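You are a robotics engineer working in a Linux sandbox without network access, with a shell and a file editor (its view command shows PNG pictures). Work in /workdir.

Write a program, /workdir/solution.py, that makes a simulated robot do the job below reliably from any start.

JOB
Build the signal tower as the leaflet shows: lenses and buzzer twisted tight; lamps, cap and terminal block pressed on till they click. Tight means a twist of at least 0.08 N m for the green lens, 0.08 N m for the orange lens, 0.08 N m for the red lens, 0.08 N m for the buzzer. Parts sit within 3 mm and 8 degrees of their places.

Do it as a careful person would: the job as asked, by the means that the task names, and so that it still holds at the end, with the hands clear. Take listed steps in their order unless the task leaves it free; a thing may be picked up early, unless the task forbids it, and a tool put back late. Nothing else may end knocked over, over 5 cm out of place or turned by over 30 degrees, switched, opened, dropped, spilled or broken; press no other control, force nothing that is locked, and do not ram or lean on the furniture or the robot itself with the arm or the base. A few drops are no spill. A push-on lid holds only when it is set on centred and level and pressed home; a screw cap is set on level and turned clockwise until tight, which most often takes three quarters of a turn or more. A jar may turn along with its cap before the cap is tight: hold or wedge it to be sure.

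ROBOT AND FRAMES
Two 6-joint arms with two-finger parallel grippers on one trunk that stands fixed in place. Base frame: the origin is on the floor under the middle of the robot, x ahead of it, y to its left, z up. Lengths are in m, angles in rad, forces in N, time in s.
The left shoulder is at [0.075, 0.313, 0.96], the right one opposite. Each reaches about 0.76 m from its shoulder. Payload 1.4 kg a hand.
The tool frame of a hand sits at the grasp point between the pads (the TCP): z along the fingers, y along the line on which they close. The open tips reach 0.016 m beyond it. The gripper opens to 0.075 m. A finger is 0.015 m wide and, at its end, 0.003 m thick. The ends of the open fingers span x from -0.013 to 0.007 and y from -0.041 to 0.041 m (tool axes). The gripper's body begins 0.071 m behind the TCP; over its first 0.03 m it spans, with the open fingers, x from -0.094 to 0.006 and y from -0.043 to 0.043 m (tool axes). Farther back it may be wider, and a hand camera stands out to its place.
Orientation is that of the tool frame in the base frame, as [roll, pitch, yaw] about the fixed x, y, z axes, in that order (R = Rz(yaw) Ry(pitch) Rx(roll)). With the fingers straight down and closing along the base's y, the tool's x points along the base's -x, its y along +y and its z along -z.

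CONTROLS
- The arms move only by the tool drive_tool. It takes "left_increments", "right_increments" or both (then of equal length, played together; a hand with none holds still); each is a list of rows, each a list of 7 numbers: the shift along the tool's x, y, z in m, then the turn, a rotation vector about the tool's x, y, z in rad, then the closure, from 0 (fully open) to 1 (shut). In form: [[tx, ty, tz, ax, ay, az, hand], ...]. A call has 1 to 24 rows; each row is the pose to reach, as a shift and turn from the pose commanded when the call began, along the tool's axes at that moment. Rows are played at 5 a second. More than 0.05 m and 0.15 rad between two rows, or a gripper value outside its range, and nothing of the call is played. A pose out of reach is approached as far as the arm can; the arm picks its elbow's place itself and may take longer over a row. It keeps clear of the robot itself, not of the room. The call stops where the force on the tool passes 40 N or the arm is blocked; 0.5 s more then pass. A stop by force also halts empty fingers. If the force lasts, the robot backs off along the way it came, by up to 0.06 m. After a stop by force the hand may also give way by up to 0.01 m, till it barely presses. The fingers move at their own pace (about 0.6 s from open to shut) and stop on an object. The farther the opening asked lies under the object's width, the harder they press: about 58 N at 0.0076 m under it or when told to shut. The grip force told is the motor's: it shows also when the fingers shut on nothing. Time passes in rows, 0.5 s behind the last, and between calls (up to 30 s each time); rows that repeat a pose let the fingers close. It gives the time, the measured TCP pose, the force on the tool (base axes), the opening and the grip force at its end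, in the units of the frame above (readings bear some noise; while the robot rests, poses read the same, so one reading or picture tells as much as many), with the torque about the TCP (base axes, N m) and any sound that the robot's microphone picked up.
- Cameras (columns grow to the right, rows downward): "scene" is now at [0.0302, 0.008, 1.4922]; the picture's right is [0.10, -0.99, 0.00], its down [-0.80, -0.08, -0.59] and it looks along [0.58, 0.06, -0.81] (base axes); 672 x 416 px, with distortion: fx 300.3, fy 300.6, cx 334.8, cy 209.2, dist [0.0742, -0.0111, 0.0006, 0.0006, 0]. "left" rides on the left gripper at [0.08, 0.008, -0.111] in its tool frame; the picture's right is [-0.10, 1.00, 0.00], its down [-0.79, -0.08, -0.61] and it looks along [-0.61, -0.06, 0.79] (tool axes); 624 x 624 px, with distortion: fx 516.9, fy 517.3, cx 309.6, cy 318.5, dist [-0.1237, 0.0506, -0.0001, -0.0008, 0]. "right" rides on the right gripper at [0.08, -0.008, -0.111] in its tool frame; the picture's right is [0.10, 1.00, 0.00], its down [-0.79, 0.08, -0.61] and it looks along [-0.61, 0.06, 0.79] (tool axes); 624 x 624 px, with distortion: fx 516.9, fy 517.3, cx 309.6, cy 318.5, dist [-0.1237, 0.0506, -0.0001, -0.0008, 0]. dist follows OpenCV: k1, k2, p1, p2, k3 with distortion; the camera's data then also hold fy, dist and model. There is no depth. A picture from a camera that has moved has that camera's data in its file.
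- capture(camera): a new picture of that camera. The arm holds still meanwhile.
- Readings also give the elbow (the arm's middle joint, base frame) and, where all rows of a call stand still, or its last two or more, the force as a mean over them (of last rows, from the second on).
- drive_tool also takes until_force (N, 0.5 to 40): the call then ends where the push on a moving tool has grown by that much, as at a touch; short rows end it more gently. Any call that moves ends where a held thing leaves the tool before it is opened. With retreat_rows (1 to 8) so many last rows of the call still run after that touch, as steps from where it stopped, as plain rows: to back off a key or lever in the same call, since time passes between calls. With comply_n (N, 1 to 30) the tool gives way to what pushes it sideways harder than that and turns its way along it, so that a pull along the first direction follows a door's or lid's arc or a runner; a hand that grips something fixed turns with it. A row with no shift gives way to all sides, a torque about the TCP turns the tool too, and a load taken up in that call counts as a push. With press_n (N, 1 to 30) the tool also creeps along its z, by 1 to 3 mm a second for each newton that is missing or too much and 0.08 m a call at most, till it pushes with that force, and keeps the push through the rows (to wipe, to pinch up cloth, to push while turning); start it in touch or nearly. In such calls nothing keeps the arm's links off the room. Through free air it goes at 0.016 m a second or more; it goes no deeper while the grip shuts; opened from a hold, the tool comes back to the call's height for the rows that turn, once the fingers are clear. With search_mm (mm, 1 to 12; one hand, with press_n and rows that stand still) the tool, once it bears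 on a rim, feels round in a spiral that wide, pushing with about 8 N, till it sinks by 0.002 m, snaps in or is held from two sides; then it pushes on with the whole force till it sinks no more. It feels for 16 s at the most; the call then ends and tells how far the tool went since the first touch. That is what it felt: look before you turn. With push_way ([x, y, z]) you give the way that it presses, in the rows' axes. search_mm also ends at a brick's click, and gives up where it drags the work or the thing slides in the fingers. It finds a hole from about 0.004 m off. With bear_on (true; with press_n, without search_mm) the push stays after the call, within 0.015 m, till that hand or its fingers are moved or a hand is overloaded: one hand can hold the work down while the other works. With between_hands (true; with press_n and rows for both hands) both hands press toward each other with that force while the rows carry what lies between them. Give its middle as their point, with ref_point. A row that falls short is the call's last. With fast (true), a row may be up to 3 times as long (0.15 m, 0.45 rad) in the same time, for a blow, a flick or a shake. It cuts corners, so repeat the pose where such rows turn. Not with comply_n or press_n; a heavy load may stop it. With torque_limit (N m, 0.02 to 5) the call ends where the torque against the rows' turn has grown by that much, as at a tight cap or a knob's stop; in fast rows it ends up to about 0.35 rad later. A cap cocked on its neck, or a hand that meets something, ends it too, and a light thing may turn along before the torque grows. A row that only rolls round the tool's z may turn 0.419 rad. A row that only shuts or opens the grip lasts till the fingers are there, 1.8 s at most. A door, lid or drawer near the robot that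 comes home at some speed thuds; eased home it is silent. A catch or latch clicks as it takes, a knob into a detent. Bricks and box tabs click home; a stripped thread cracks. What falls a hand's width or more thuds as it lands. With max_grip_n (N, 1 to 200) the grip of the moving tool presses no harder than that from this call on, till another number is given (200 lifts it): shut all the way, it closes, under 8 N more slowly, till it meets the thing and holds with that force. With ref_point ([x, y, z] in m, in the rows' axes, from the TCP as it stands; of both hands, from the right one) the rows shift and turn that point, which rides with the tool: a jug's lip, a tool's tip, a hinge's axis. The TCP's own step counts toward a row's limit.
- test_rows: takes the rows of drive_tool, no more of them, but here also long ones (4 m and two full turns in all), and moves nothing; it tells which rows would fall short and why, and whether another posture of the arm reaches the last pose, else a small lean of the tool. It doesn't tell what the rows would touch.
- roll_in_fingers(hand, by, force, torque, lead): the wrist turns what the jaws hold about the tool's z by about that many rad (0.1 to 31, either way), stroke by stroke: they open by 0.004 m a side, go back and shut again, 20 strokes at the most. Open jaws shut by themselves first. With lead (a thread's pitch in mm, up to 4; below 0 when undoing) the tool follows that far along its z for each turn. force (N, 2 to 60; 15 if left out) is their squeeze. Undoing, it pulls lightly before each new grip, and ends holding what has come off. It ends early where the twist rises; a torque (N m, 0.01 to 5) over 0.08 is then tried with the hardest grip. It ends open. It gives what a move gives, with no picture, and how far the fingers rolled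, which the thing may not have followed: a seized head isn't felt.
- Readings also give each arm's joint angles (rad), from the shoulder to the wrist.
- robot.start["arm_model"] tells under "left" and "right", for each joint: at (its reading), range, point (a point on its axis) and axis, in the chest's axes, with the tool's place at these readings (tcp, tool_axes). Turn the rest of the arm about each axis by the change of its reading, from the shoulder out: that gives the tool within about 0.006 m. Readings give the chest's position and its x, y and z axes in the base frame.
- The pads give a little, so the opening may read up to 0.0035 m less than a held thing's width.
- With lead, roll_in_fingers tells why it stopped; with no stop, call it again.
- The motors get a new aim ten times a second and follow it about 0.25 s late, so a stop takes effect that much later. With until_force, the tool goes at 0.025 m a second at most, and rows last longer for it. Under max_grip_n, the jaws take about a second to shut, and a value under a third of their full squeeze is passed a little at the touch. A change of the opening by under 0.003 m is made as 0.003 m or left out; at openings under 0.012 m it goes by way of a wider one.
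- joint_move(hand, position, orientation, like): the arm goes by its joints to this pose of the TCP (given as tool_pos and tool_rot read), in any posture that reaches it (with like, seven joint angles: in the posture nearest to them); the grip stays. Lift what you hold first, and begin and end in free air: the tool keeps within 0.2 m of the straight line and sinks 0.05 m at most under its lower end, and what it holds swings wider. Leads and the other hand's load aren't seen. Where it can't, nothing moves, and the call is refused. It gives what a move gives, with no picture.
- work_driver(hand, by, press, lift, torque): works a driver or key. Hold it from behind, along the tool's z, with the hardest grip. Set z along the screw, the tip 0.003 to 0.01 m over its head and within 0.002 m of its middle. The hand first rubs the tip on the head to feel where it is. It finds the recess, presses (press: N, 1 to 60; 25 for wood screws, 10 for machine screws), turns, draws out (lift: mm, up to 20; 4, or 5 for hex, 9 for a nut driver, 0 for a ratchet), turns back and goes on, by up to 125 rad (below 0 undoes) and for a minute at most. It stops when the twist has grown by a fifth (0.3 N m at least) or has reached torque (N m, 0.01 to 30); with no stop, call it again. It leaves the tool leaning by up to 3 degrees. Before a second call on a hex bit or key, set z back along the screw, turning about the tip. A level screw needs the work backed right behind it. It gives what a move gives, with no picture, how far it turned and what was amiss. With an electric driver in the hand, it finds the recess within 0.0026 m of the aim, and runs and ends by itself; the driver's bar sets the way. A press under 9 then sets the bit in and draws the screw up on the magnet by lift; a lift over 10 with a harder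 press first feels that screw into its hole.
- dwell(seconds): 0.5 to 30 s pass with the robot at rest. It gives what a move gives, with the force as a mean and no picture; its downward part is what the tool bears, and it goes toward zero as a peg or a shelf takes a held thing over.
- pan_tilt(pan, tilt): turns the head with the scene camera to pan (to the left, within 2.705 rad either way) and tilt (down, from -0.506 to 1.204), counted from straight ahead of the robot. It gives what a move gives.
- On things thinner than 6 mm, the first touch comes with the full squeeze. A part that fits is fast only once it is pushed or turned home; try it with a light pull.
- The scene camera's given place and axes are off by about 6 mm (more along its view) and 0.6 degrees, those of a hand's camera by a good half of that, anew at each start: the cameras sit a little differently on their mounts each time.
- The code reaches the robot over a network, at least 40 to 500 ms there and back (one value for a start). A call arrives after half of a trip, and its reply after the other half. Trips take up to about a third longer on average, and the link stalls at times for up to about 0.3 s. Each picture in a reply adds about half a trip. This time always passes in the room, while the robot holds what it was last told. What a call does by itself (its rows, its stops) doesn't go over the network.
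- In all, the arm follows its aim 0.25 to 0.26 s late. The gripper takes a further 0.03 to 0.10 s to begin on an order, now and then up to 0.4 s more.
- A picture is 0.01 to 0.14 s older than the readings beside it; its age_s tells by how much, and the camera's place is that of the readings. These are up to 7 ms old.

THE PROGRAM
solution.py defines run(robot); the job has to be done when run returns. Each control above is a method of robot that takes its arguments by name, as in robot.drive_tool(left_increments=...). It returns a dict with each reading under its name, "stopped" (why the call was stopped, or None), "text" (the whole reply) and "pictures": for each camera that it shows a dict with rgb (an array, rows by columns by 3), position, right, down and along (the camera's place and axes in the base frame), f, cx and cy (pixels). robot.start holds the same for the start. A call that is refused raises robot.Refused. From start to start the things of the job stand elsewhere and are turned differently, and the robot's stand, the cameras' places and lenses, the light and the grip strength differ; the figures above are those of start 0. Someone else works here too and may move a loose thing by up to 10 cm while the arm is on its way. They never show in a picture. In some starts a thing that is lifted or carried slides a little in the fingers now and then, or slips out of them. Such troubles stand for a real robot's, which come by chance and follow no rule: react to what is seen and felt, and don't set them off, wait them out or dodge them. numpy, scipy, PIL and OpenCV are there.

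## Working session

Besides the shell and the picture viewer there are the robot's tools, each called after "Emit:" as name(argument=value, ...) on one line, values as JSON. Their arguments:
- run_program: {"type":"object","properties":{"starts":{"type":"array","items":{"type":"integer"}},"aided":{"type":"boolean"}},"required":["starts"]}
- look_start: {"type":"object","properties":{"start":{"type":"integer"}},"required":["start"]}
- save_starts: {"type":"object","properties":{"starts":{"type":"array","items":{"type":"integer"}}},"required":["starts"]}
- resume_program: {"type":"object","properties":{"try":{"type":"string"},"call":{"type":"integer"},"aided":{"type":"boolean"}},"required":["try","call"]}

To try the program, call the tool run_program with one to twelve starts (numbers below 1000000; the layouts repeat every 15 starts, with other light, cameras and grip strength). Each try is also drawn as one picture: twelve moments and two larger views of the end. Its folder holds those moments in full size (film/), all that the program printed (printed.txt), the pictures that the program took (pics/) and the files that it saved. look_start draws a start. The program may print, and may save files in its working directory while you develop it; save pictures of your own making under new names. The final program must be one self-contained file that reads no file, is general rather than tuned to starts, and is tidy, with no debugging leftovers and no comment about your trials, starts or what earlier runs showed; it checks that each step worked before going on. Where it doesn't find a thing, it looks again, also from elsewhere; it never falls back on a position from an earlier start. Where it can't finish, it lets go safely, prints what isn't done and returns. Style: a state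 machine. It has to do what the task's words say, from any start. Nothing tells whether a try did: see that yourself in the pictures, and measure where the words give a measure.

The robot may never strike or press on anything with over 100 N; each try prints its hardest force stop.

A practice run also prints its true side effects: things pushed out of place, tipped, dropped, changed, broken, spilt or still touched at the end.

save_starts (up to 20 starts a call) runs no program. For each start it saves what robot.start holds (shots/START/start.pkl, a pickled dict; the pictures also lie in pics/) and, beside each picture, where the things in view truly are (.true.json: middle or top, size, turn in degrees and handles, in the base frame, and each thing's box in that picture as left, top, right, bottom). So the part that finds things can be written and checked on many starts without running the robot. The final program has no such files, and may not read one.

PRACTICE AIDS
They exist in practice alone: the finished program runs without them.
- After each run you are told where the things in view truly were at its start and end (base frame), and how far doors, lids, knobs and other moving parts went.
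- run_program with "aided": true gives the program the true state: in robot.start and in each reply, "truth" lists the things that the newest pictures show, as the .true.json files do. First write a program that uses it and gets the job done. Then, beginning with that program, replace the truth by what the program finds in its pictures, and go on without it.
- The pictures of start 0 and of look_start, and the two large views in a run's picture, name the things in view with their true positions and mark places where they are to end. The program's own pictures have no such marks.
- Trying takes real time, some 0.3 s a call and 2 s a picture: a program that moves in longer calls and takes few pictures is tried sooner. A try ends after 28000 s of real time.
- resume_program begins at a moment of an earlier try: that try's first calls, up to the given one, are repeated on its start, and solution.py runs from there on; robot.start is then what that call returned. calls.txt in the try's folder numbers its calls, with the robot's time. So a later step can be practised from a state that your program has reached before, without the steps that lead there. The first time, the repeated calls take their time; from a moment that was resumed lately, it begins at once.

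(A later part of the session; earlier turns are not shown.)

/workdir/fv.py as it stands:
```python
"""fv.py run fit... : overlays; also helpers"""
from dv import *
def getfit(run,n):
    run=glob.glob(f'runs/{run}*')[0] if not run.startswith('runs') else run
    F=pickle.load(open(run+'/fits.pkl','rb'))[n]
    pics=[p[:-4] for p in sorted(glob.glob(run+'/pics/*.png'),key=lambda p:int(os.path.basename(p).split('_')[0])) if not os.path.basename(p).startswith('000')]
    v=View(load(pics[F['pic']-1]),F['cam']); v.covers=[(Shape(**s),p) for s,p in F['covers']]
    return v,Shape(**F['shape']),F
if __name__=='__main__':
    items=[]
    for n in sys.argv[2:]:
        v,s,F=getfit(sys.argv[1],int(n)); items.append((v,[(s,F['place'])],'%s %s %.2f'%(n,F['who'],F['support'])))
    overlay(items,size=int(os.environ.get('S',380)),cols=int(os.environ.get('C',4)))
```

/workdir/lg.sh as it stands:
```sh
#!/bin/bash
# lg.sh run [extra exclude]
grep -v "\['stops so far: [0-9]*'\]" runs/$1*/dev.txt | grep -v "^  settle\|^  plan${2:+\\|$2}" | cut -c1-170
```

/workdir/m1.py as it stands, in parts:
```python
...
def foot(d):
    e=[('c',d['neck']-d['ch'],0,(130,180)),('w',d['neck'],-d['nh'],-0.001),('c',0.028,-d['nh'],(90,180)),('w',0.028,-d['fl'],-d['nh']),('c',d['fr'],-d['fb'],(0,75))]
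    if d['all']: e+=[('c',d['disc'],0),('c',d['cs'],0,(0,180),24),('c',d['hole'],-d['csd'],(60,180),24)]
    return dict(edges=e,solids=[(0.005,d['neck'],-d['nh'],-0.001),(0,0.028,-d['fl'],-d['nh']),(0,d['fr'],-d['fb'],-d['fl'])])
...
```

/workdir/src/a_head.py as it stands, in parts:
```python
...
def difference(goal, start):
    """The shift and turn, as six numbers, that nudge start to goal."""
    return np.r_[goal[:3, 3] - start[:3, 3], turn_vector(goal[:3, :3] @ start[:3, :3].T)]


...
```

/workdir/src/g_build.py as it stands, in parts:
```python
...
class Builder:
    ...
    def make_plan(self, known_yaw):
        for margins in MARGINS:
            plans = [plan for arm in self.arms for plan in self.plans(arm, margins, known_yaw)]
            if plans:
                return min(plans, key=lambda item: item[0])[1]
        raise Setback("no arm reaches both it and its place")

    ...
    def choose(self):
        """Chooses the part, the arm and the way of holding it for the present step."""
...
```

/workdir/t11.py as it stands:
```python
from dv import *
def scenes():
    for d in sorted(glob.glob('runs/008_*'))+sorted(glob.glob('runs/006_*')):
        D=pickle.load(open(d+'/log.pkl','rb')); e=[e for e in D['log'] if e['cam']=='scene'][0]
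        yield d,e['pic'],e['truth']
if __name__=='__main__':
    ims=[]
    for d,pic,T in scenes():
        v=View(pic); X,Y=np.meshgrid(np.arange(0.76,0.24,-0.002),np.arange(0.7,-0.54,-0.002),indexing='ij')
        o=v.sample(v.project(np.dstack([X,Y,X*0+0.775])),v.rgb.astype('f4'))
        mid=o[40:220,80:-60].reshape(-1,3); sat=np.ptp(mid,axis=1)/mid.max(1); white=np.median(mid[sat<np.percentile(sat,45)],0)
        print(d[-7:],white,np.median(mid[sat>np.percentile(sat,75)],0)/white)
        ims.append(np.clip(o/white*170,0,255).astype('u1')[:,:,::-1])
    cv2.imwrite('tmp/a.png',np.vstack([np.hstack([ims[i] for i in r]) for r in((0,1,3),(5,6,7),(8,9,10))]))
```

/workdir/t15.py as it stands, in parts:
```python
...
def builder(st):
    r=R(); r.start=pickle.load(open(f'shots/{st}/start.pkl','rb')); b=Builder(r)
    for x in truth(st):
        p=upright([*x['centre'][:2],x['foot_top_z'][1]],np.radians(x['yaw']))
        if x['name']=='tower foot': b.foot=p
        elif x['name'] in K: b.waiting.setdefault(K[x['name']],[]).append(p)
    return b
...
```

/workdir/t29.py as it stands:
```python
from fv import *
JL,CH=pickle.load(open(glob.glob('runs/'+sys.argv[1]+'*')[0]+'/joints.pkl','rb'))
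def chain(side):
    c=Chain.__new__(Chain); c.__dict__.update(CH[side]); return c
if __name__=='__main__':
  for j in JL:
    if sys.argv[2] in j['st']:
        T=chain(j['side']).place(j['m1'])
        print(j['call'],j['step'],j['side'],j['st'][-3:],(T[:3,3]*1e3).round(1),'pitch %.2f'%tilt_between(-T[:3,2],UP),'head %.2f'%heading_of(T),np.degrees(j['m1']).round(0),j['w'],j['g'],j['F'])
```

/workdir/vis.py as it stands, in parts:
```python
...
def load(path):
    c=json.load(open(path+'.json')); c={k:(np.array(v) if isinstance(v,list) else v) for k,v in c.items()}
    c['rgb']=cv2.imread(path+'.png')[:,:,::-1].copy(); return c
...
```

View /workdir/tmp/a.png

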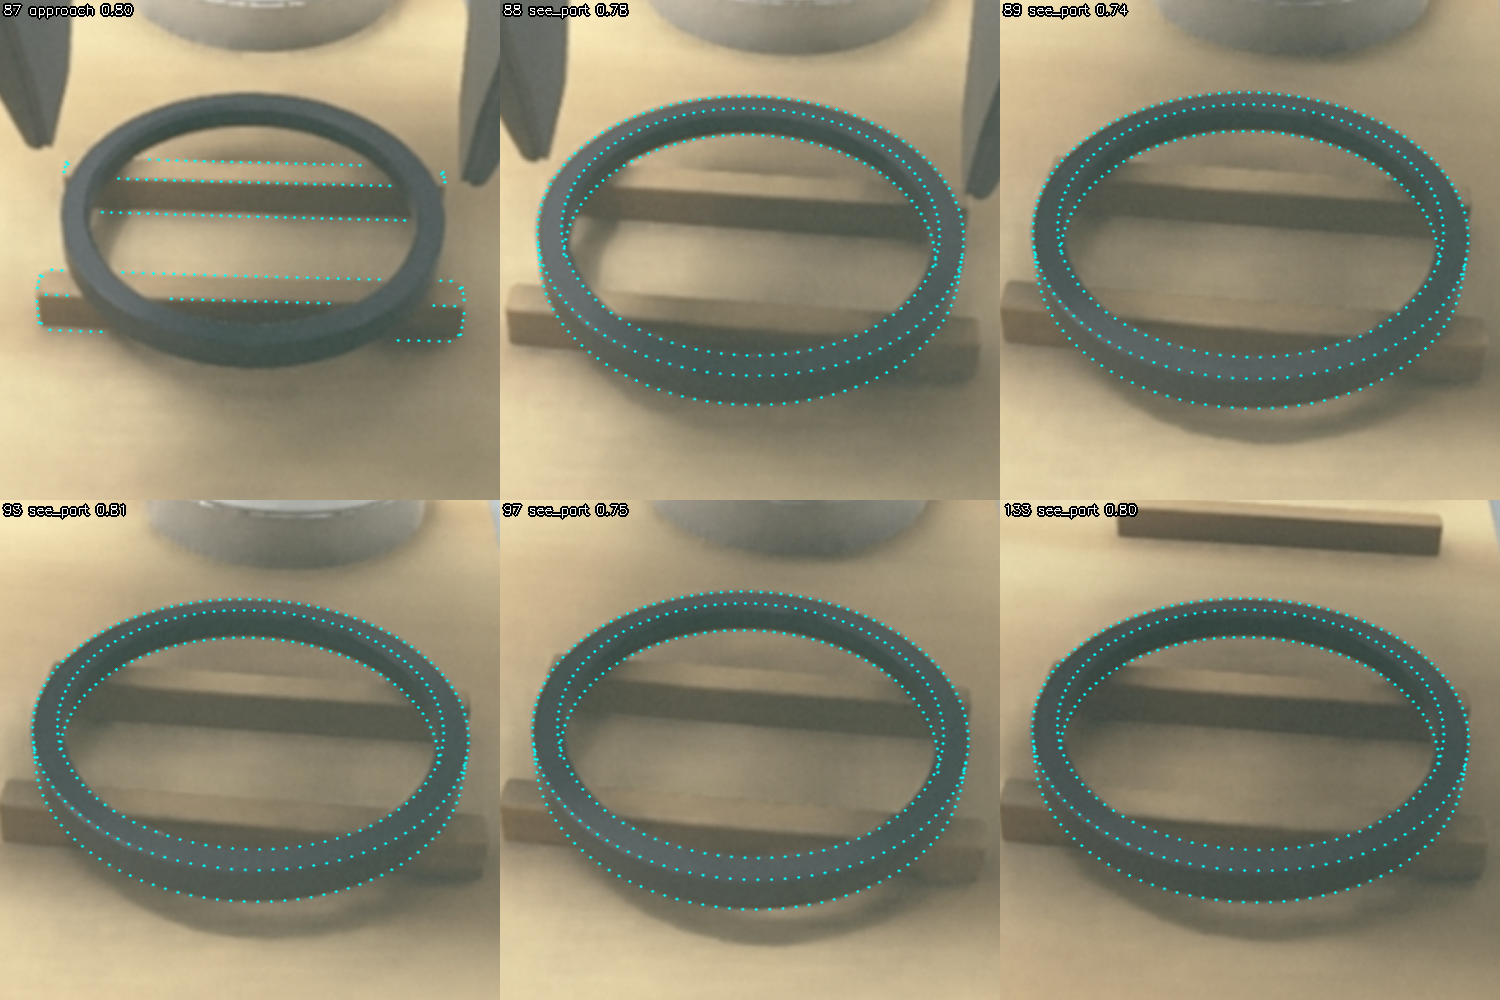

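```bash
cd /workdir; ./lg.sh 018_start8 | grep -B5 -A22 "left the tool\|left the$\|held thing" | cut -c1-140 | head -130
```

```text
  fit 89 see_part [0.3 0.9 1.1|0.6 0.0 -0.0] sup 0.95 sc 0.47 n 415 0.5s
## take 6 orange lens call 288 foot [468.2 31.2]
  fit 90 see_part [-0.2 -0.4 -0.1|0.5 0.3 -0.0] sup 0.92 sc 0.46 n 525 0.4s
    take [-46.3 351.9 -40.7|0.1 0.5 46.1] F [0.9, -0.7, -1.1] Tz 0 w 0.0552 16.4
## bring 6 orange lens call 296 foot [468.2 31.2]
  !! 297 drive_tool ['stopped in row 12 (left hand): the held thing left the tool; the commanded pose is now the'] tool [420.0 382.3 808.0] 
  XX bring 6 orange lens Setback('the left arm stopped: stopped in row 12 (left hand): the held thing left the tool; the commanded pose is n
## recover 6 orange lens call 297 foot [468.2 31.2]
## survey 6 orange lens call 300 foot [468.2 31.2]
  scene pic 53
## choose 6 orange lens call 302 foot [464.9 32.2]
## approach 6 orange lens call 302 foot [464.9 32.2]
  fit 91 see_part [-2.7 2.8 0.8|0.5 0.1 -0.0] sup 0.97 sc 0.42 n 406 0.5s
## take 6 orange lens call 304 foot [464.9 32.2]
  fit 92 see_part [-0.2 -0.4 -0.3|0.3 0.2 -0.0] sup 0.96 sc 0.44 n 514 0.3s
    take [-45.8 362.3 -40.7|0.1 0.4 47.9] F [1.1, 0.2, -1.2] Tz -0.02 w 0.0552 16.7
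## bring 6 orange lens call 312 foot [464.9 32.2]
  fit 93 see_held [0.5 0.3 -0.1|0.6 0.2 -0.0] sup 0.88 sc 0.40 n 566 0.3s
  fit 94 see_held [0.5 0.3 -0.1|0.6 0.2 -0.0] sup 0.88 sc 0.40 n 574 0.4s
  fit 95 see_tower [3.5 -0.6 -0.4|-0.0 0.6 -0.0] sup 0.87 sc 0.61 n 975 0.8s
## line_up 6 orange lens call 316 foot [467.8 31.7]
  fit 96 see_held [-0.1 0.1 0.0|0.0 0.1 0.0] sup 0.90 sc 0.43 n 565 0.4s
  fit 97 see_held [-0.1 0.1 0.0|0.0 0.1 0.0] sup 0.90 sc 0.43 n 574 0.5s
  fit 98 see_tower [-0.3 -0.7 -0.4|-0.0 0.5 -0.0] sup 0.82 sc 0.56 n 896 1.0s
  fit 99 see_held [-0.0 0.0 0.0|0.0 -0.0 0.0] sup 0.90 sc 0.43 n 574 0.5s
  fit 100 see_held [-0.0 0.0 0.0|0.0 -0.0 0.0] sup 0.89 sc 0.43 n 574 0.6s
  fit 101 see_tower [-0.1 -0.2 -0.1|-0.0 0.3 -0.0] sup 0.80 sc 0.55 n 931 0.9s
    line_up [0.4 -0.2 9.7|0.0 -0.1 0.2] F [0.7, 0.5, 0.3] Tz -0.01 w 0.0552 16.8
## seat 6 orange lens call 326 foot [467.6 30.9]
--
    stroke [1.8 -3.5 0.4|-0.5 -0.5 -21.8] F [-2.9, 0.9, -0.7] Tz 0.16 w 0.0547 6.1
    stroke [-1.3 0.4 2.4|0.1 0.2 -22.0] F [0.2, -1.4, 1.4] Tz 0.13 w 0.0547 8.7
    stroke [8.4 -11.7 2.2|-1.6 -2.7 -23.0] F [-3.8, 1.1, -0.6] Tz 0.12 w 0.0492 11.2
    stroke [-4.8 4.5 1.7|1.1 1.5 -21.1] F [-3.0, 1.3, 0.2] Tz 0.25 w 0.0547 10.8
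    stroke [11.4 -16.2 7.3|-2.8 -4.0 -23.6] F [-1.9, -1.2, -0.7] Tz 0.13 w 0.0384 2.1
  !! 497 drive_tool ['stopped in row 3 (left hand): the held thing left the tool; the commanded pose is now the '] tool [480.9 13.3 897.7] w
  XX twist 9 red lens Setback('the left arm stopped: stopped in row 3 (left hand): the held thing left the tool; the commanded pose is now t
## recover 9 red lens call 497 foot [468.5 30.7]
## release 9 red lens call 498 foot [468.5 30.7]
## check 9 red lens call 501 foot [468.5 30.7]
  fit 135 check [-0.3 1.1 0.7|-0.3 -0.0 0.0] sup 0.95 sc 0.70 n 493 0.4s
## regrip 9 red lens call 502 foot [468.5 30.7]
## twist 9 red lens call 510 foot [468.5 30.7]
    stroke [-1.1 1.0 -2.2|0.4 0.3 -22.4] F [-1.5, 1.0, 1.9] Tz 0.04 w 0.055 3.4
    stroke [-1.0 1.3 -3.5|0.2 0.5 -21.6] F [0.5, -0.8, 1.4] Tz 0.16 w 0.0552 6.2
    stroke [-2.2 2.8 -3.1|0.7 0.8 -22.1] F [-1.8, 0.6, 1.7] Tz 0.15 w 0.055 6
    stroke [-0.1 -0.3 2.0|0.0 -0.3 -22.1] F [-0.7, 0.2, -0.2] Tz 0.08 w 0.0552 4.1
    stroke [0.2 -1.6 0.5|-0.1 -0.3 -22.1] F [-0.8, -0.6, -0.4] Tz 0.14 w 0.0552 4.2
    stroke [-0.4 -0.2 2.6|-0.0 -0.1 -21.9] F [-2.0, 1.6, 0.4] Tz 0.1 w 0.0552 6.3
    stroke [0.6 -0.7 -0.8|-0.1 -0.1 -22.0] F [-0.6, -0.9, -0.3] Tz 0.12 w 0.055 7.2
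    stroke [0.4 -0.8 2.0|-0.2 -0.4 -21.9] F [-2.1, 0.8, 0.2] Tz 0.11 w 0.055 8.6
    stroke [2.9 -4.4 0.8|-0.8 -1.0 -21.7] F [-0.4, -1.4, 0.2] Tz 0.18 w 0.0547 10.6
    stroke [-0.5 0.0 1.5|0.1 0.2 -21.2] F [-1.0, -0.5, -0.1] Tz 0.28 w 0.0552 13.2
    stroke [-0.7 0.3 1.0|-0.1 0.2 -21.6] F [-5.5, 3.0, -0.2] Tz 0.19 w 0.055 12.5
## release 9 red lens call 564 foot [468.5 30.7]
## check 9 red lens call 567 foot [468.5 30.7]
  fit 136 check [-0.3 1.0 0.7|-0.3 0.1 0.0] sup 0.94 sc 0.69 n 479 0.7s
## choose 10 joint ring call 568 foot [468.5 30.7]
## approach 10 joint ring call 568 foot [468.5 30.7]
--
    stroke [-0.4 -2.1 -4.4|-0.4 0.6 -22.6] F [0.2, -0.5, 4.6] Tz 0 w 0.0545 7.5
    stroke [-1.3 -1.4 -3.7|-0.2 0.5 -22.4] F [-1.4, -2.3, 0.1] Tz 0.07 w 0.0545 6.5
    stroke [-1.6 -1.3 -1.8|-0.3 0.5 -22.0] F [-1.7, -1.9, -1.6] Tz 0.17 w 0.0545 5.8
    stroke [-2.6 -1.7 -2.6|-0.5 0.6 -21.8] F [-1.9, -2.1, -0.4] Tz 0.18 w 0.0545 6.3
    stroke [-1.7 -1.1 -2.3|-0.4 0.6 -22.0] F [0.7, -0.5, -0.3] Tz 0.11 w 0.0545 5.8
  !! 660 drive_tool ['stopped in row 14 (right hand): the held thing left the tool; the commanded pose is now th'] tool [464.6 26.0 935.8] w
  XX twist 11 buzzer Setback('the right arm stopped: stopped in row 14 (right hand): the held thing left the tool; the commanded pose is now
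## recover 11 buzzer call 660 foot [467.3 32.4]
## release 11 buzzer call 661 foot [467.3 32.4]
## check 11 buzzer call 664 foot [467.3 32.4]
  fit 157 check [1.1 -0.4 0.2|0.1 0.1 -0.0] sup 0.94 sc 0.69 n 397 0.6s
## regrip 11 buzzer call 665 foot [467.3 32.4]
## twist 11 buzzer call 671 foot [467.3 32.4]
    stroke [-1.2 -0.8 -3.1|0.0 0.5 -22.2] F [-1.1, -1.8, 1.7] Tz 0.05 w 0.055 3.7
    stroke [0.9 0.1 -2.7|-0.2 0.1 -22.3] F [6.6, 3.7, 3.0] Tz 0 w 0.055 5.6
    stroke [0.1 0.0 -2.1|-0.1 0.2 -21.7] F [0.5, -2.0, 1.0] Tz 0.09 w 0.055 6.2
    stroke [-2.5 -1.5 2.7|-0.2 0.5 -21.5] F [-2.9, -3.2, -0.4] Tz 0.1 w 0.0552 4
    stroke [-1.6 -0.8 3.3|-0.3 0.3 -21.4] F [0.7, -0.3, 1.2] Tz 0.15 w 0.0552 6.3
    stroke [4.5 0.7 1.8|0.5 -0.8 -22.3] F [-7.9, -8.1, 0.0] Tz 0.04 w 0.0552 3.4
    stroke [-2.7 -0.9 2.6|-0.5 0.5 -21.3] F [-1.9, -2.5, 1.0] Tz 0.19 w 0.0552 7.7
    stroke [-3.7 -1.6 2.0|-0.6 0.8 -21.3] F [0.6, 0.7, 1.4] Tz 0.21 w 0.055 8.8
## release 11 buzzer call 709 foot [467.3 32.4]
## check 11 buzzer call 712 foot [467.3 32.4]
  fit 158 check [0.1 -1.1 0.4|0.2 0.0 -0.0] sup 0.93 sc 0.69 n 404 0.8s
## choose 12 cap call 713 foot [467.3 32.4]
## approach 12 cap call 713 foot [467.3 32.4]
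  fit 159 see_part [6.7 -9.2 0.6|-0.5 -0.0 0.0] sup 0.93 sc 0.61 n 253 0.5s
## take 12 cap call 716 foot [467.3 32.4]
  fit 160 see_part [-0.6 -0.1 -0.1|-0.4 0.4 -0.0] sup 0.91 sc 0.56 n 321 0.6s
```

```bash
cd /workdir; ./lg.sh 018_start13 | grep -A45 "## choose 11" | cut -c1-140 | head -50; python3 fv.py 018_start13 168 170 172 174
```

```text
## choose 11 buzzer call 521 foot [570.5 29.5]
## approach 11 buzzer call 521 foot [570.5 29.5]
  fit 167 see_part [-17.2 -34.5 55.0|-2.2 9.2 -0.0] sup 0.57 sc 0.46 n 291 0.8s
## take 11 buzzer call 524 foot [570.5 29.5]
  fit 168 see_part [11.7 -0.5 0.2|0.3 0.9 0.0] sup 0.21 sc 0.18 n 384 0.6s
  XX take 11 buzzer Setback("it isn't where it was")
## recover 11 buzzer call 527 foot [570.5 29.5]
## survey 11 buzzer call 529 foot [570.5 29.5]
  scene pic 89
## choose 11 buzzer call 531 foot [570.8 30.4]
## approach 11 buzzer call 531 foot [570.8 30.4]
  fit 169 see_part [1.1 -31.3 52.5|-2.5 9.5 -0.0] sup 0.62 sc 0.52 n 256 0.9s
## take 11 buzzer call 534 foot [570.8 30.4]
  fit 170 see_part [-1.1 -4.5 8.7|2.5 -0.5 0.0] sup 0.20 sc 0.17 n 428 0.6s
  XX take 11 buzzer Setback("it isn't where it was")
## recover 11 buzzer call 537 foot [570.8 30.4]
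## survey 11 buzzer call 539 foot [570.8 30.4]
  scene pic 92
## choose 11 buzzer call 541 foot [570.8 30.4]
## approach 11 buzzer call 541 foot [570.8 30.4]
  fit 171 see_part [-9.6 -33.5 54.8|-2.6 9.6 -0.0] sup 0.60 sc 0.50 n 278 0.9s
## take 11 buzzer call 544 foot [570.8 30.4]
  fit 172 see_part [9.8 -1.5 3.4|-1.4 -0.4 -0.0] sup 0.22 sc 0.18 n 395 0.7s
  XX take 11 buzzer Setback("it isn't where it was")
## recover 11 buzzer call 547 foot [570.8 30.4]
## survey 11 buzzer call 549 foot [570.8 30.4]
  scene pic 95
## choose 11 buzzer call 551 foot [570.8 30.4]
## approach 11 buzzer call 551 foot [570.8 30.4]
  fit 173 see_part [-16.0 -35.5 55.2|-2.1 9.2 -0.0] sup 0.54 sc 0.45 n 297 1.0s
  XX approach 11 buzzer Setback("it isn't where it was")
## recover 11 buzzer call 554 foot [570.8 30.4]
## survey 11 buzzer call 556 foot [570.8 30.4]
  scene pic 97
## choose 11 buzzer call 558 foot [570.8 30.4]
## approach 11 buzzer call 558 foot [570.8 30.4]
  fit 174 see_part [-2.2 3.2 -0.4|-0.3 -0.3 0.0] sup 0.91 sc 0.56 n 337 0.9s
## take 11 buzzer call 561 foot [570.8 30.4]
  fit 175 see_part [-1.1 0.7 -0.8|-0.2 -0.1 -0.0] sup 0.79 sc 0.54 n 414 0.6s
    take [41.8 -243.2 -120.4|-0.4 0.9 -24.2] F [-5.2, -1.1, -0.2] Tz -0.01 w 0.0549 14.4
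## bring 11 buzzer call 569 foot [570.8 30.4]
  fit 176 see_held [0.3 0.5 0.7|0.0 -0.3 0.0] sup 0.89 sc 0.60 n 351 0.4s
  fit 177 see_held [0.3 0.5 0.7|0.0 -0.3 0.0] sup 0.89 sc 0.60 n 351 0.6s
  fit 178 see_tower [1.2 -0.9 0.8|0.0 0.3 0.0] sup 0.82 sc 0.56 n 866 2.9s
## line_up 11 buzzer call 574 foot [571.8 29.6]
  fit 179 see_held [-0.1 -0.0 0.0|-0.1 0.0 0.0] sup 0.89 sc 0.62 n 345 0.4s
  fit 180 see_held [-0.1 -0.0 0.0|-0.0 0.0 0.0] sup 0.89 sc 0.61 n 352 0.7s
  fit 181 see_tower [-0.5 -0.2 -0.3|-0.1 0.3 -0.0] sup 0.84 sc 0.62 n 827 2.0s
    line_up [0.2 -0.3 9.2|-0.4 0.3 -0.0] F [-0.1, -0.6, 0.5] Tz 0 w 0.0549 14.8
## seat 11 buzzer call 578 foot [571.5 29.5]
```

View /workdir/tmp/a.png

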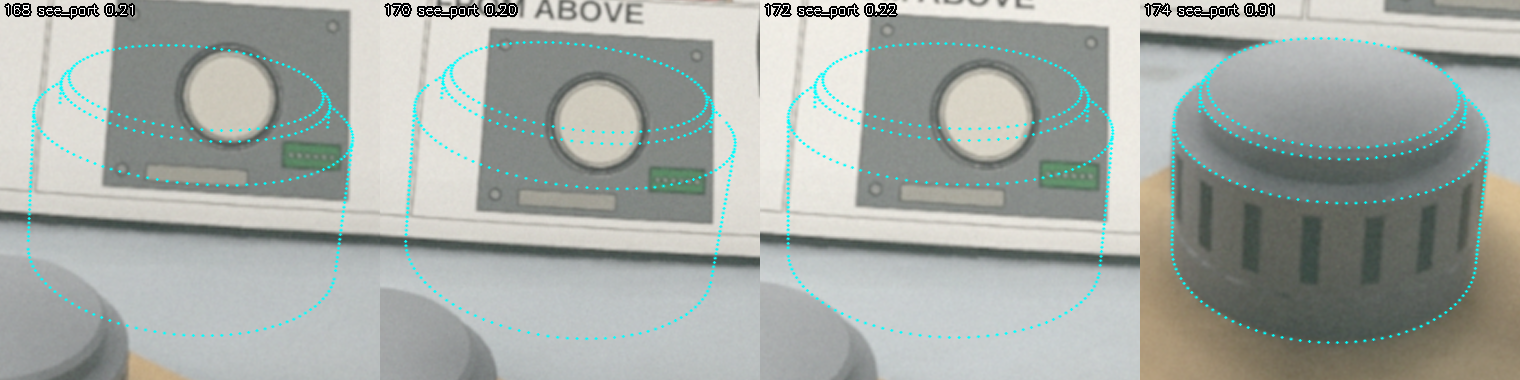

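```bash
cd /workdir; cat > t31.py <<'EOF'
import glob,re,sys
for run in sorted(sum((glob.glob('runs/'+a) for a in sys.argv[1:]),[])):
    out=None
    for l in open(run+'/dev.txt'):
        if l.startswith('## twist'): out=[run[5:]+' '+l.split()[2]]
        elif l.startswith('    stroke') and out:
            m=re.match(r'\s+stroke \[(\S+) (\S+) (\S+)\|.*Tz (\S+) w (\S+) (\S+)',l); x,y,z,T,w,g=map(float,m.groups())
            d=(x*x+y*y)**.5
            out.append('%3d/%-2d%s'%(round(T*100),round(g),'*%d'%d if d>5 else ''))
        elif l.startswith('##') and out: print(out[0].ljust(16),*out[1:]); out=None
EOF
python3 t31.py '018*'
```

```text
018_start1 3       1/10   3/10   5/10   9/10  36/10  32/10
018_start1 6       4/10   4/10   1/5    9/10  18/7   18/7    1/7   21/10  12/8   27/11  18/12  28/12  26/11
018_start1 9       7/10   4/10   2/10   5/10  21/10  22/10
018_start1 11      7/11   4/10  10/10   9/9   30/8   25/8 
018_start10 3      7/9    3/7    8/11   8/12  27/6   36/7 
018_start10 6      5/7    5/11   5/6    7/11  11/5   30/7   17/4   33/10  27/10*8
018_start10 9      4/10   1/7    1/7    9/11  26/7   23/6 *5
018_start10 11     4/7    5/6   -2/6   10/6   15/5   28/5 *10  20/4 *7
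018_start11 3      6/7    3/6    5/5    4/8   23/10  23/9 
018_start11 6      5/7    1/10   3/6    7/10  30/6   21/6 
018_start11 9      4/7    7/10  10/10   5/10  19/6   16/8   16/8   17/8   27/12  29/12
018_start11 11     6/7    3/6    7/6    8/10  16/4 *5  16/7   28/10  29/9 
018_start12 3      2/11   4/7    9/10  10/10  29/6   27/6 
018_start12 6      6/10  -4/10   6/10   4/10  37/8   25/9 
018_start12 9      6/11   6/10   4/10   6/10  31/9   27/8 
018_start12 11     3/10   2/10   6/10   6/10  17/6   15/5   20/6   22/6 
018_start13 3     -1/7    7/6    8/11  10/11  29/7   28/6 
018_start13 6      7/7    6/6    8/6   10/6   12/4   14/6   22/8   21/8 
018_start13 9     12/9    5/11   9/10  11/7   36/10  27/8 
018_start13 11     5/6    4/6    6/5   10/7   21/6 *7  23/6 *7
018_start14 3      7/9    7/6    4/10   1/11  30/9   45/11
018_start14 6      5/6    6/11   8/11   8/5   17/6   14/4   17/6   16/7   16/8   32/12  24/11
018_start14 9      8/10  11/11   4/11   4/7   27/8   26/9 
018_start14 11     4/7    5/9    6/6    7/7   11/3   22/4 *9   0/4 *13  12/7 *16  13/9 *15  17/10*17
018_start14 11    17/7   17/6   16/5   25/8   14/7   19/6   17/7   23/6   17/6   20/9   23/8 
018_start3 3       4/7    7/11   5/12   4/6   20/5   20/6 
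018_start3 6       5/7   10/6    9/5    0/7   12/6   22/8   27/8 
018_start3 9       8/7    7/8    6/11  10/11  34/8   30/9 
018_start3 11      5/7    8/12   4/12  12/12  16/5   18/5   22/8   35/9 
018_start4 3       3/6    7/10   8/11   8/10  22/9   10/7   21/10  29/9 
018_start4 6       2/9    4/6    4/6    5/6   36/10  24/9 
018_start4 9       5/7    2/10   4/5    4/10  23/6   22/6 
018_start4 11     12/6    5/8    7/10  10/6    7/5   15/4   22/9   24/9 
018_start6 3       6/9    7/8    6/10   8/11  43/11  36/8 
018_start6 6       2/11   9/11   1/10   8/10  21/8   17/6   16/7   23/10  28/10
018_start6 9       7/10   4/10   5/10   7/11  32/10  32/10
018_start6 11      1/10   6/11   3/6    9/11  34/9   26/9 
018_start8 3       4/7    9/11   4/12  11/11   8/4    8/4   11/8   15/9   18/9   24/10  13/10  28/15  20/11
018_start8 6       8/7    7/11   5/12   7/8   23/8   29/7 
018_start8 9       5/7    5/11   8/12  13/11  17/7   15/5 *10  16/6   13/9   12/11*14  25/11*6  13/2 *19
018_start8 9       4/3   16/6   15/6    8/4   14/4   10/6   12/7   11/9   18/11*5  28/13  19/12
018_start8 11      6/8    8/6    0/8    7/6   17/6   18/6   11/6 
018_start8 11      5/4    0/6    9/6   10/4   15/6    4/3   19/8   21/9 
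018_start9 3       9/11   4/10   5/10   3/10  35/11  27/10
018_start9 6       6/10   2/10   5/10  14/10  28/7   35/8 
018_start9 9       9/11   5/5    4/9    8/10  30/8   23/10
018_start9 11     10/10  10/10   6/6   11/10  34/9   29/8 
```

```bash
cd /workdir; ./lg.sh 018_start12 | grep -A14 "## choose 6" | cut -c1-140 | head -24; grep -A4 "## choose 6" runs/018_start12/dev.txt | grep plan; for r in runs/01[4568]*; do echo $r $(grep -c XX $r/dev.txt) $(grep XX $r/dev.txt | cut -c5-70 | head -3 | tr '\n' ';'); done
```

```text
## choose 6 orange lens call 255 foot [476.1 97.6]
## approach 6 orange lens call 255 foot [476.1 97.6]
  fit 92 see_part [0.6 -0.2 -0.5|0.5 -0.5 -0.0] sup 0.03 sc 0.03 n 392 0.4s
  XX approach 6 orange lens Setback("it isn't where it was")
## recover 6 orange lens call 258 foot [476.1 97.6]
## survey 6 orange lens call 260 foot [476.1 97.6]
  scene pic 53
## choose 6 orange lens call 262 foot [476.4 95.5]
## approach 6 orange lens call 262 foot [476.4 95.5]
  fit 93 see_part [-2.9 1.1 -1.2|0.4 1.0 -0.0] sup 0.97 sc 0.50 n 380 0.4s
## take 6 orange lens call 264 foot [476.4 95.5]
  fit 94 see_part [-0.2 -0.5 0.3|0.5 0.7 -0.0] sup 0.93 sc 0.48 n 478 0.4s
    take [6.4 392.5 -41.5|0.1 0.7 49.9] F [-0.6, -1.0, -1.8] Tz -0.01 w 0.0552 14.6
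## bring 6 orange lens call 273 foot [476.4 95.5]
  fit 95 see_held [0.1 -0.1 -0.4|0.7 -0.0 -0.0] sup 0.85 sc 0.38 n 543 0.4s
  fit 96 see_held [0.1 -0.1 -0.4|0.7 -0.0 -0.0] sup 0.86 sc 0.38 n 543 0.5s
  fit 97 see_tower [0.9 2.3 1.6|-0.2 0.3 -0.0] sup 0.86 sc 0.59 n 963 0.9s
## line_up 6 orange lens call 277 foot [477.1 97.4]
  fit 98 see_held [-0.1 0.1 0.1|-0.1 0.2 0.0] sup 0.86 sc 0.41 n 545 0.3s
  fit 99 see_held [-0.1 0.1 0.1|-0.1 0.2 0.0] sup 0.87 sc 0.41 n 545 0.5s
  fit 100 see_tower [-0.7 -0.7 0.6|-0.1 0.3 0.0] sup 0.81 sc 0.55 n 891 0.7s
  fit 101 see_held [-0.0 -0.0 -0.0|0.0 -0.1 -0.0] sup 0.85 sc 0.41 n 547 0.3s
  plan left 0.35 0.258 -0.452 part [539.3 426.4 803.0] 0
  plan left 0.35 0.416 -0.456 part [487.5 488.8 803.0] 0
  plan left 0.35 0.416 -0.456 part [485.6 489.7 802.2] -0.00165
runs/014_start0 3 bring 0 terminal block Setback("it doesn't show in the fingers"); press 0 terminal block Setback('the left arm stopped: stopped in ; check 0 terminal block Setback("it isn't fast");
runs/014_start1 10 calibrate 0 terminal block Setback("the tower isn't where it was"; calibrate 0 terminal block Setback("the tower isn't where it was"; line_up 4 joint ring Setback('a pose is out of reach');
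runs/014_start3 8 choose 0 terminal block Setback('no arm reaches both it and its p; choose 0 terminal block Setback('no arm reaches both it and its p; choose 0 terminal block Setback('no arm reaches both it and its p;
runs/014_start4 8 approach 0 terminal block Setback('no arm reaches both it and its; approach 0 terminal block Setback('no arm reaches both it and its; approach 0 terminal block Setback('no arm reaches both it and its;
runs/015_start0 8 bring 5 orange lamp Setback("it doesn't show in the fingers"); bring 5 orange lamp Setback("it doesn't show in the fingers"); bring 5 orange lamp Setback("it doesn't show in the fingers");
runs/015_start1 10 take 1 joint ring Setback("the fingers didn't shut on it"); approach 3 green lens Setback("it isn't where it was"); bring 5 orange lamp Setback("it doesn't show in the fingers");
runs/015_start3 9 take 3 green lens Setback("the fingers didn't shut on it"); bring 5 orange lamp Setback("it doesn't show in the fingers"); bring 5 orange lamp Setback("it doesn't show in the fingers");
runs/015_start4 1 check 4 joint ring Setback("it doesn't sit where it belongs");
runs/016_start1 8 approach 0 terminal block Setback("it isn't where it was"); approach 0 terminal block Setback("it isn't where it was"); approach 0 terminal block Setback("it isn't where it was");
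runs/016_start2 3 take 7 joint ring Setback("it isn't where it was"); take 7 joint ring Setback("it isn't where it was"); take 7 joint ring Setback("it isn't where it was");
runs/016_start5 1 calibrate 0 terminal block Setback("the tower isn't where it was";
runs/016_start7 0
runs/018_start0 0
runs/018_start1 0
runs/018_start10 1 take 1 joint ring Setback("the fingers didn't shut on it");
runs/018_start11 0
runs/018_start12 1 approach 6 orange lens Setback("it isn't where it was");
runs/018_start13 4 take 11 buzzer Setback("it isn't where it was"); take 11 buzzer Setback("it isn't where it was"); take 11 buzzer Setback("it isn't where it was");
runs/018_start14 1 twist 11 buzzer Setback('the left arm stopped: stopped in row 3 (;
runs/018_start3 0
runs/018_start4 0
runs/018_start6 0
runs/018_start8 3 bring 6 orange lens Setback('the left arm stopped: stopped in row; twist 9 red lens Setback('the left arm stopped: stopped in row 3 ; twist 11 buzzer Setback('the right arm stopped: stopped in row 14;
runs/018_start9 3 take 7 joint ring Setback("the fingers didn't shut on it"); take 7 joint ring Setback("the fingers didn't shut on it"); take 10 joint ring Setback("the fingers didn't shut on it");
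```

View /workdir/runs/018_start12/film.png

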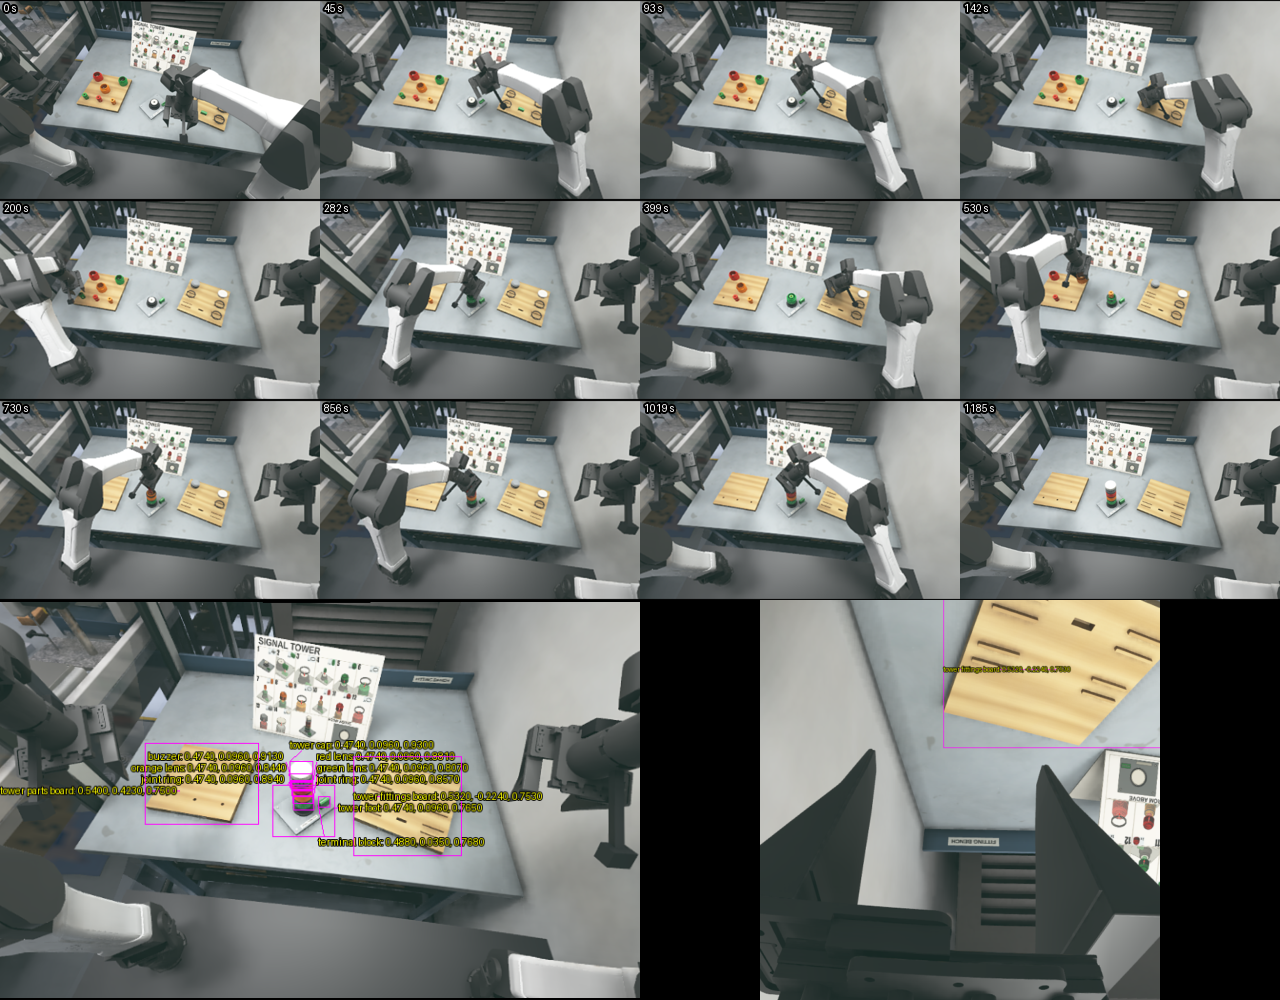

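```bash
cd /workdir; python3 t29.py 018_start8 bring | grep -A3 -B1 "^29[6-9]" | cut -c1-170; python3 t29.py 018_start8 take | grep "^29[3-9]" | cut -c1-170; grep -A5 "## choose 6" runs/018_start8/dev.txt | grep plan; sed -n 294,300p runs/018_start8/calls.txt; python3 - <<'EOF'
import pickle,glob,numpy as np
from fv import *
# slides seen in see_held: big changes between consecutive accepted fits
for run in sorted(glob.glob('runs/018*')+glob.glob('runs/016*')):
    FF=pickle.load(open(run+'/fits.pkl','rb'))
    for a,b in zip(FF,FF[1:]):
        if a['who']=='see_held' and b['who']=='see_held' and a['args'][0]<0.01:
            f=max((a,b),key=lambda f:f['score']*(.5+f['support'])*(1.15 if f is a else 1))
            tool=a['covers'][0][1]; d=difference(f['place'],f['guess']); 
            if np.linalg.norm(d[:3])>0.003: print(run,f['n'],f['step'],(tool[:3,:3].T@d[:3]*1e3).round(1),np.degrees(tool[:3,:3].T@d[3:]).round(1),'%.2f'%f['support'])
EOF
```

```text
270 5 left ['settle', 'move', 'glide'] [466.7  24.4 871.3] pitch 0.41 head -0.61 [33. 40. 76. 41. 88. -0.] 0.0248 26.1 [-1.3, 1.8, -0.7]
297 6 left ['travel', 'move', 'glide'] [428.7 384.1 902.4] pitch 0.37 head 0.20 [-14.  16. 105.  38.  87.  -1.] 0.0391 0.1 [-3.2, -1.3, 0.2]
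314 6 left ['travel', 'move', 'glide'] [463.5  26.7 912. ] pitch 0.38 head -0.61 [34. 39. 68. 51. 88. -1.] 0.0552 16.9 [0.7, -1.1, 1.5]
316 6 left ['settle', 'move', 'glide'] [467.3  25.8 902.7] pitch 0.39 head -0.60 [33. 40. 69. 49. 88. -1.] 0.0552 16.9 [-0.1, -0.1, 0.9]
377 7 right ['travel', 'move', 'glide'] [474.6  20.9 894.6] pitch 0.41 head 0.70 [38. 48. 57. 52. 91. -2.] 0.0552 13.6 [0.4, 0.2, 0.5]
293 6 left ['settle', 'move', 'glide'] [427.5 382.5 789.2] pitch 0.39 head 0.20 [-14.  27. 119.  12.  87.  -1.] 0.075 0.0 [0.4, 0.8, -0.4]
294 6 left ['take', 'take_hold', 'grip'] [427.6 383.  789.1] pitch 0.39 head 0.20 [-14.  27. 119.  12.  87.  -1.] 0.057 0.1 [2.5, 0.1, 0.2]
295 6 left ['take', 'take_hold', 'grip'] [427.6 383.3 789.1] pitch 0.39 head 0.20 [-14.  27. 119.  12.  87.  -1.] 0.0552 16.1 [0.1, 0.2, -0.5]
296 6 left ['take', 'move', 'glide'] [424.8 382.9 809.5] pitch 0.38 head 0.20 [-14.  24. 117.  17.  87.  -1.] 0.0552 16.4 [0.9, -0.7, -1.1]
  plan left 0.35 0.225 -0.582 part [424.7 383.2 803.0] 0
  plan left 0.35 0.225 -0.582 part [424.7 384.0 803.7] -0.000709
  plan left 0.35 0.251 -0.584 part [424.1 393.1 803.0] 0
  plan left 0.35 0.251 -0.584 part [421.7 395.5 803.5] -0.00157
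294 573.0 s drive_tool
295 574.5 s drive_tool
296 576.3 s drive_tool
297 579.7 s drive_tool
298 581.1 s drive_tool
299 582.3 s drive_tool
300 583.4 s joint_move
runs/018_start0 38 0 [ 2.9 -0.1  2.7] [-0.9 13.2  1.1] 0.86
runs/018_start0 41 0 [-3.6  0.2 -1.7] [ -0.6 -13.5  -1.7] 0.85
runs/018_start10 44 2 [ 1.9 -0.9 -2.6] [-0.2 -2.8  0.1] 0.84
runs/018_start14 109 7 [ 3.6 -0.8  6.2] [ 0.   3.1 -0. ] 0.93
runs/018_start14 148 11 [ 2.9 -0.6  5.2] [-0.6 -1.9  0.2] 0.78
runs/018_start8 16 0 [1.  0.  3.2] [ 0.4 -1.1  0. ] 0.73
runs/018_start8 126 9 [4.4 0.  3.2] [ 0.1 -0.7 -0. ] 0.89
runs/018_start8 152 11 [ 9.1 -1.3 16.8] [ 0.  -0.5 -0. ] 0.83
```

```bash
cd /workdir; cat t15.py; grep "## calibrate\|## choose 0" runs/014_start1/dev.txt runs/016_start5/dev.txt | cut -c1-120; cat t12.py
```

```text
from dv import *
class R: pass
K={'terminal block':TERMINAL,'joint ring':JOINT,'buzzer':SOUNDER,'tower cap':LID,**{k.name:k for k in[*LAMPS.values(),*LENSES.values()]}}
def truth(st):
    T={}
    for f in glob.glob(f'shots/{st}/pics/*.true.json'):
        t=json.load(open(f)); t=t if isinstance(t,list) else t.get('things',t)
        for x in t: T[(x['name'],*x['centre'][:2])]=x
    return list(T.values())
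def builder(st):
    r=R(); r.start=pickle.load(open(f'shots/{st}/start.pkl','rb')); b=Builder(r)
    for x in truth(st):
        p=upright([*x['centre'][:2],x['foot_top_z'][1]],np.radians(x['yaw']))
        if x['name']=='tower foot': b.foot=p
        elif x['name'] in K: b.waiting.setdefault(K[x['name']],[]).append(p)
    return b
if __name__=='__main__':
  for st in map(int,sys.argv[1:]):
    b=builder(st); out=[]
    for i,s in enumerate(b.steps):
        b.done=i
        if not b.waiting.get(s.kind): out.append('  ?  '); continue
        try:
            b.choose()
            if not s.kind.round: b.plan=b.make_plan(True)
            out.append('%s%.2f'%(b.arm.side[0].upper(),b.plan.pitch))
        except Setback as e: out.append(' XXX ')
        b.waiting[s.kind]=[p for p in b.waiting[s.kind] if p is not b.part]
    print('%2d'%st,*out)
runs/014_start1/dev.txt:## calibrate 0 terminal block call 6 foot [539.9 90.6]
runs/014_start1/dev.txt:## calibrate 0 terminal block call 18 foot [526.8 91.9]
runs/014_start1/dev.txt:## calibrate 0 terminal block call 28 foot [539.9 90.6]
runs/014_start1/dev.txt:## calibrate 0 terminal block call 42 foot [539.9 90.6]
runs/014_start1/dev.txt:## choose 0 terminal block call 54 foot [541.7 97.1]
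runs/016_start5/dev.txt:## calibrate 0 terminal block call 6 foot [506.2 199.1]
runs/016_start5/dev.txt:## calibrate 0 terminal block call 16 foot [580.8 195.8]
runs/016_start5/dev.txt:## calibrate 0 terminal block call 28 foot [580.3 195.5]
runs/016_start5/dev.txt:## choose 0 terminal block call 40 foot [580.0 195.6]
from dv import *
from t11 import scenes
K={'tower foot':FOOT,'terminal block':TERMINAL,'joint ring':JOINT,'buzzer':SOUNDER,'tower cap':LID,**{k.name:k for k in[*LAMPS.values(),*LENSES.values()]}}
order=['tower foot']+[c+' lens' for c in COLOURS]+[c+' lamp' for c in COLOURS]+['terminal block','tower cap','buzzer','joint ring']
R={n:[] for n in order+['hdr']}
for d,pic,T in scenes():
    t0=time.time(); S=Survey(pic); allowed=np.ones(S.GRID.shape[:2],bool)
    for n in order:
        F=S.spot(K[n],allowed); tr=[t for t in T if t['name']==n]; good=[];bad=[0]
        for m,p in F:
            e=min((p[:2,3]-t['centre'][:2] for t in tr),key=np.linalg.norm)
            if np.linalg.norm(e)<0.03: good.append((m,e,p))
            else: bad.append(m)
        g=good[:len(tr)]
        if not g: R[n].append('MISS'); continue
        if n=='tower foot':
            e0=g[0][1]; dd=S.distance_to(g[0][2][:3,3]); H=S.spot(SOCKET,(dd>0.045)&(dd<0.08))[0]; rel=H[1][:3,3]-g[0][2][:3,3]
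            R['hdr'].append('%.2f %3d'%(H[0],np.degrees(wrap(np.arctan2(rel[1],rel[0])-np.arctan2(HEADER_AT[1],HEADER_AT[0])-np.radians(tr[0]['yaw'])))))
        x='%2d/%2d %2d'%(g[-1][0]*100,max(bad)*100,max(np.linalg.norm(a[1]-e0*(n!='tower foot')) for a in g)*1e3)
        R[n].append(x)
        for a in g: S.rule_out(K[n].shape,a[2]); allowed&=S.distance_to(a[2][:3,3])>(0.085 if n=='tower foot' else 0.03)
print(time.time()-t0)
for n in R: print(n[-11:].ljust(11),' | '.join(R[n]))
```

```bash
cd /workdir; cat > t32.py <<'EOF'
from t15 import *
for st in map(int,sys.argv[1:]):
    res=[]
    for ang in np.arange(0,360,60):
        b=builder(st); f0=b.foot[:2,3].copy(); b.foot[:2,3]+=0.08*np.array([np.cos(np.radians(ang)),np.sin(np.radians(ang))]); bad=[]
        for i,s in enumerate(b.steps):
            b.done=i
            try:
                b.choose()
                if not s.kind.round: b.plan=b.make_plan(True)
            except Setback as e: bad.append(i)
            b.waiting[s.kind]=[p for p in b.waiting[s.kind] if p is not b.part]
        res.append('%d:%s'%(ang,','.join(map(str,bad)) or '-'))
    print(st,f0.round(2),*res,flush=True)
EOF
(time python3 t32.py 0 1 2 3 4 5 6 7) > tmp/o1 2>&1 & python3 t32.py 8 9 10 11 12 13 14 > tmp/o2 2>&1; wait; cat tmp/o1 tmp/o2
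```

```text
Still running in the background as job /tmp/bash_jobs.1000/03eadf791919 (pid 5410).
```

```bash
cd /workdir; cat tmp/o1 tmp/o2
```

```text
0 [0.53 0.09] 0:7,10,12 60:7,10,12 120:- 180:- 240:- 300:-
1 [0.53 0.09] 0:7,10,12 60:7,10,12 120:- 180:- 240:- 300:-
2 [0.51 0.04] 0:- 60:- 120:- 180:- 240:- 300:-
Traceback (most recent call last):
  File "/workdir/t32.py", line 9, in <module>
    b.choose()
    ~~~~~~~~^^
  File "/workdir/src/g_build.py", line 250, in choose
    places = sorted(self.waiting[kind][:self.needed(kind)], key=lambda place: np.linalg.norm((place - self.foot)[:2, 3]))
                    ~~~~~~~~~~~~^^^^^^
KeyError: Kind(name='orange lens', shape=Shape(profiles=[array([[ 0.02, -0.02,  0.  ],
       [ 0.02,  0.  ,  0.7 ],
       [ 0.02,  0.  ,  0.  ],
       [ 0.02, -0.  ,  0.  ],
       [ 0.02, -0.01,  0.3 ],
       [ 0.03, -0.01,  0.2 ],
       [ 0.03, -0.04,  0.  ],
       [ 0.02, -0.04,  0.  ]])], lines=[], tubes=[(np.float64(0.02), np.float64(0.0224), np.float64(-0.002), np.float64(0.0)), (np.float64(0.02), np.float64(0.023600000000000003), np.float64(-0.012), np.float64(-0.0015)), (np.float64(0.02), np.float64(0.028), np.float64(-0.0431), np.float64(-0.0108))], blocks=[]), top=0.803, spots=(('orange', 20, 2), ('orange', 24, 38)), width=0.056, round=True)

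real	13m55.301s
user	13m35.262s
sys	0m0.994s
8 [0.47 0.03] 0:- 60:- 120:- 180:- 240:- 300:-
9 [ 0.52 -0.04] 0:- 60:- 120:- 180:- 240:- 300:-
10 [0.44 0.16] 0:- 60:- 120:- 180:- 240:- 300:-
11 [0.57 0.08] 0:0,7,10,12 60:7,10,12 120:12 180:- 240:- 300:-
12 [0.48 0.1 ] 0:- 60:12 120:- 180:- 240:- 300:-
```

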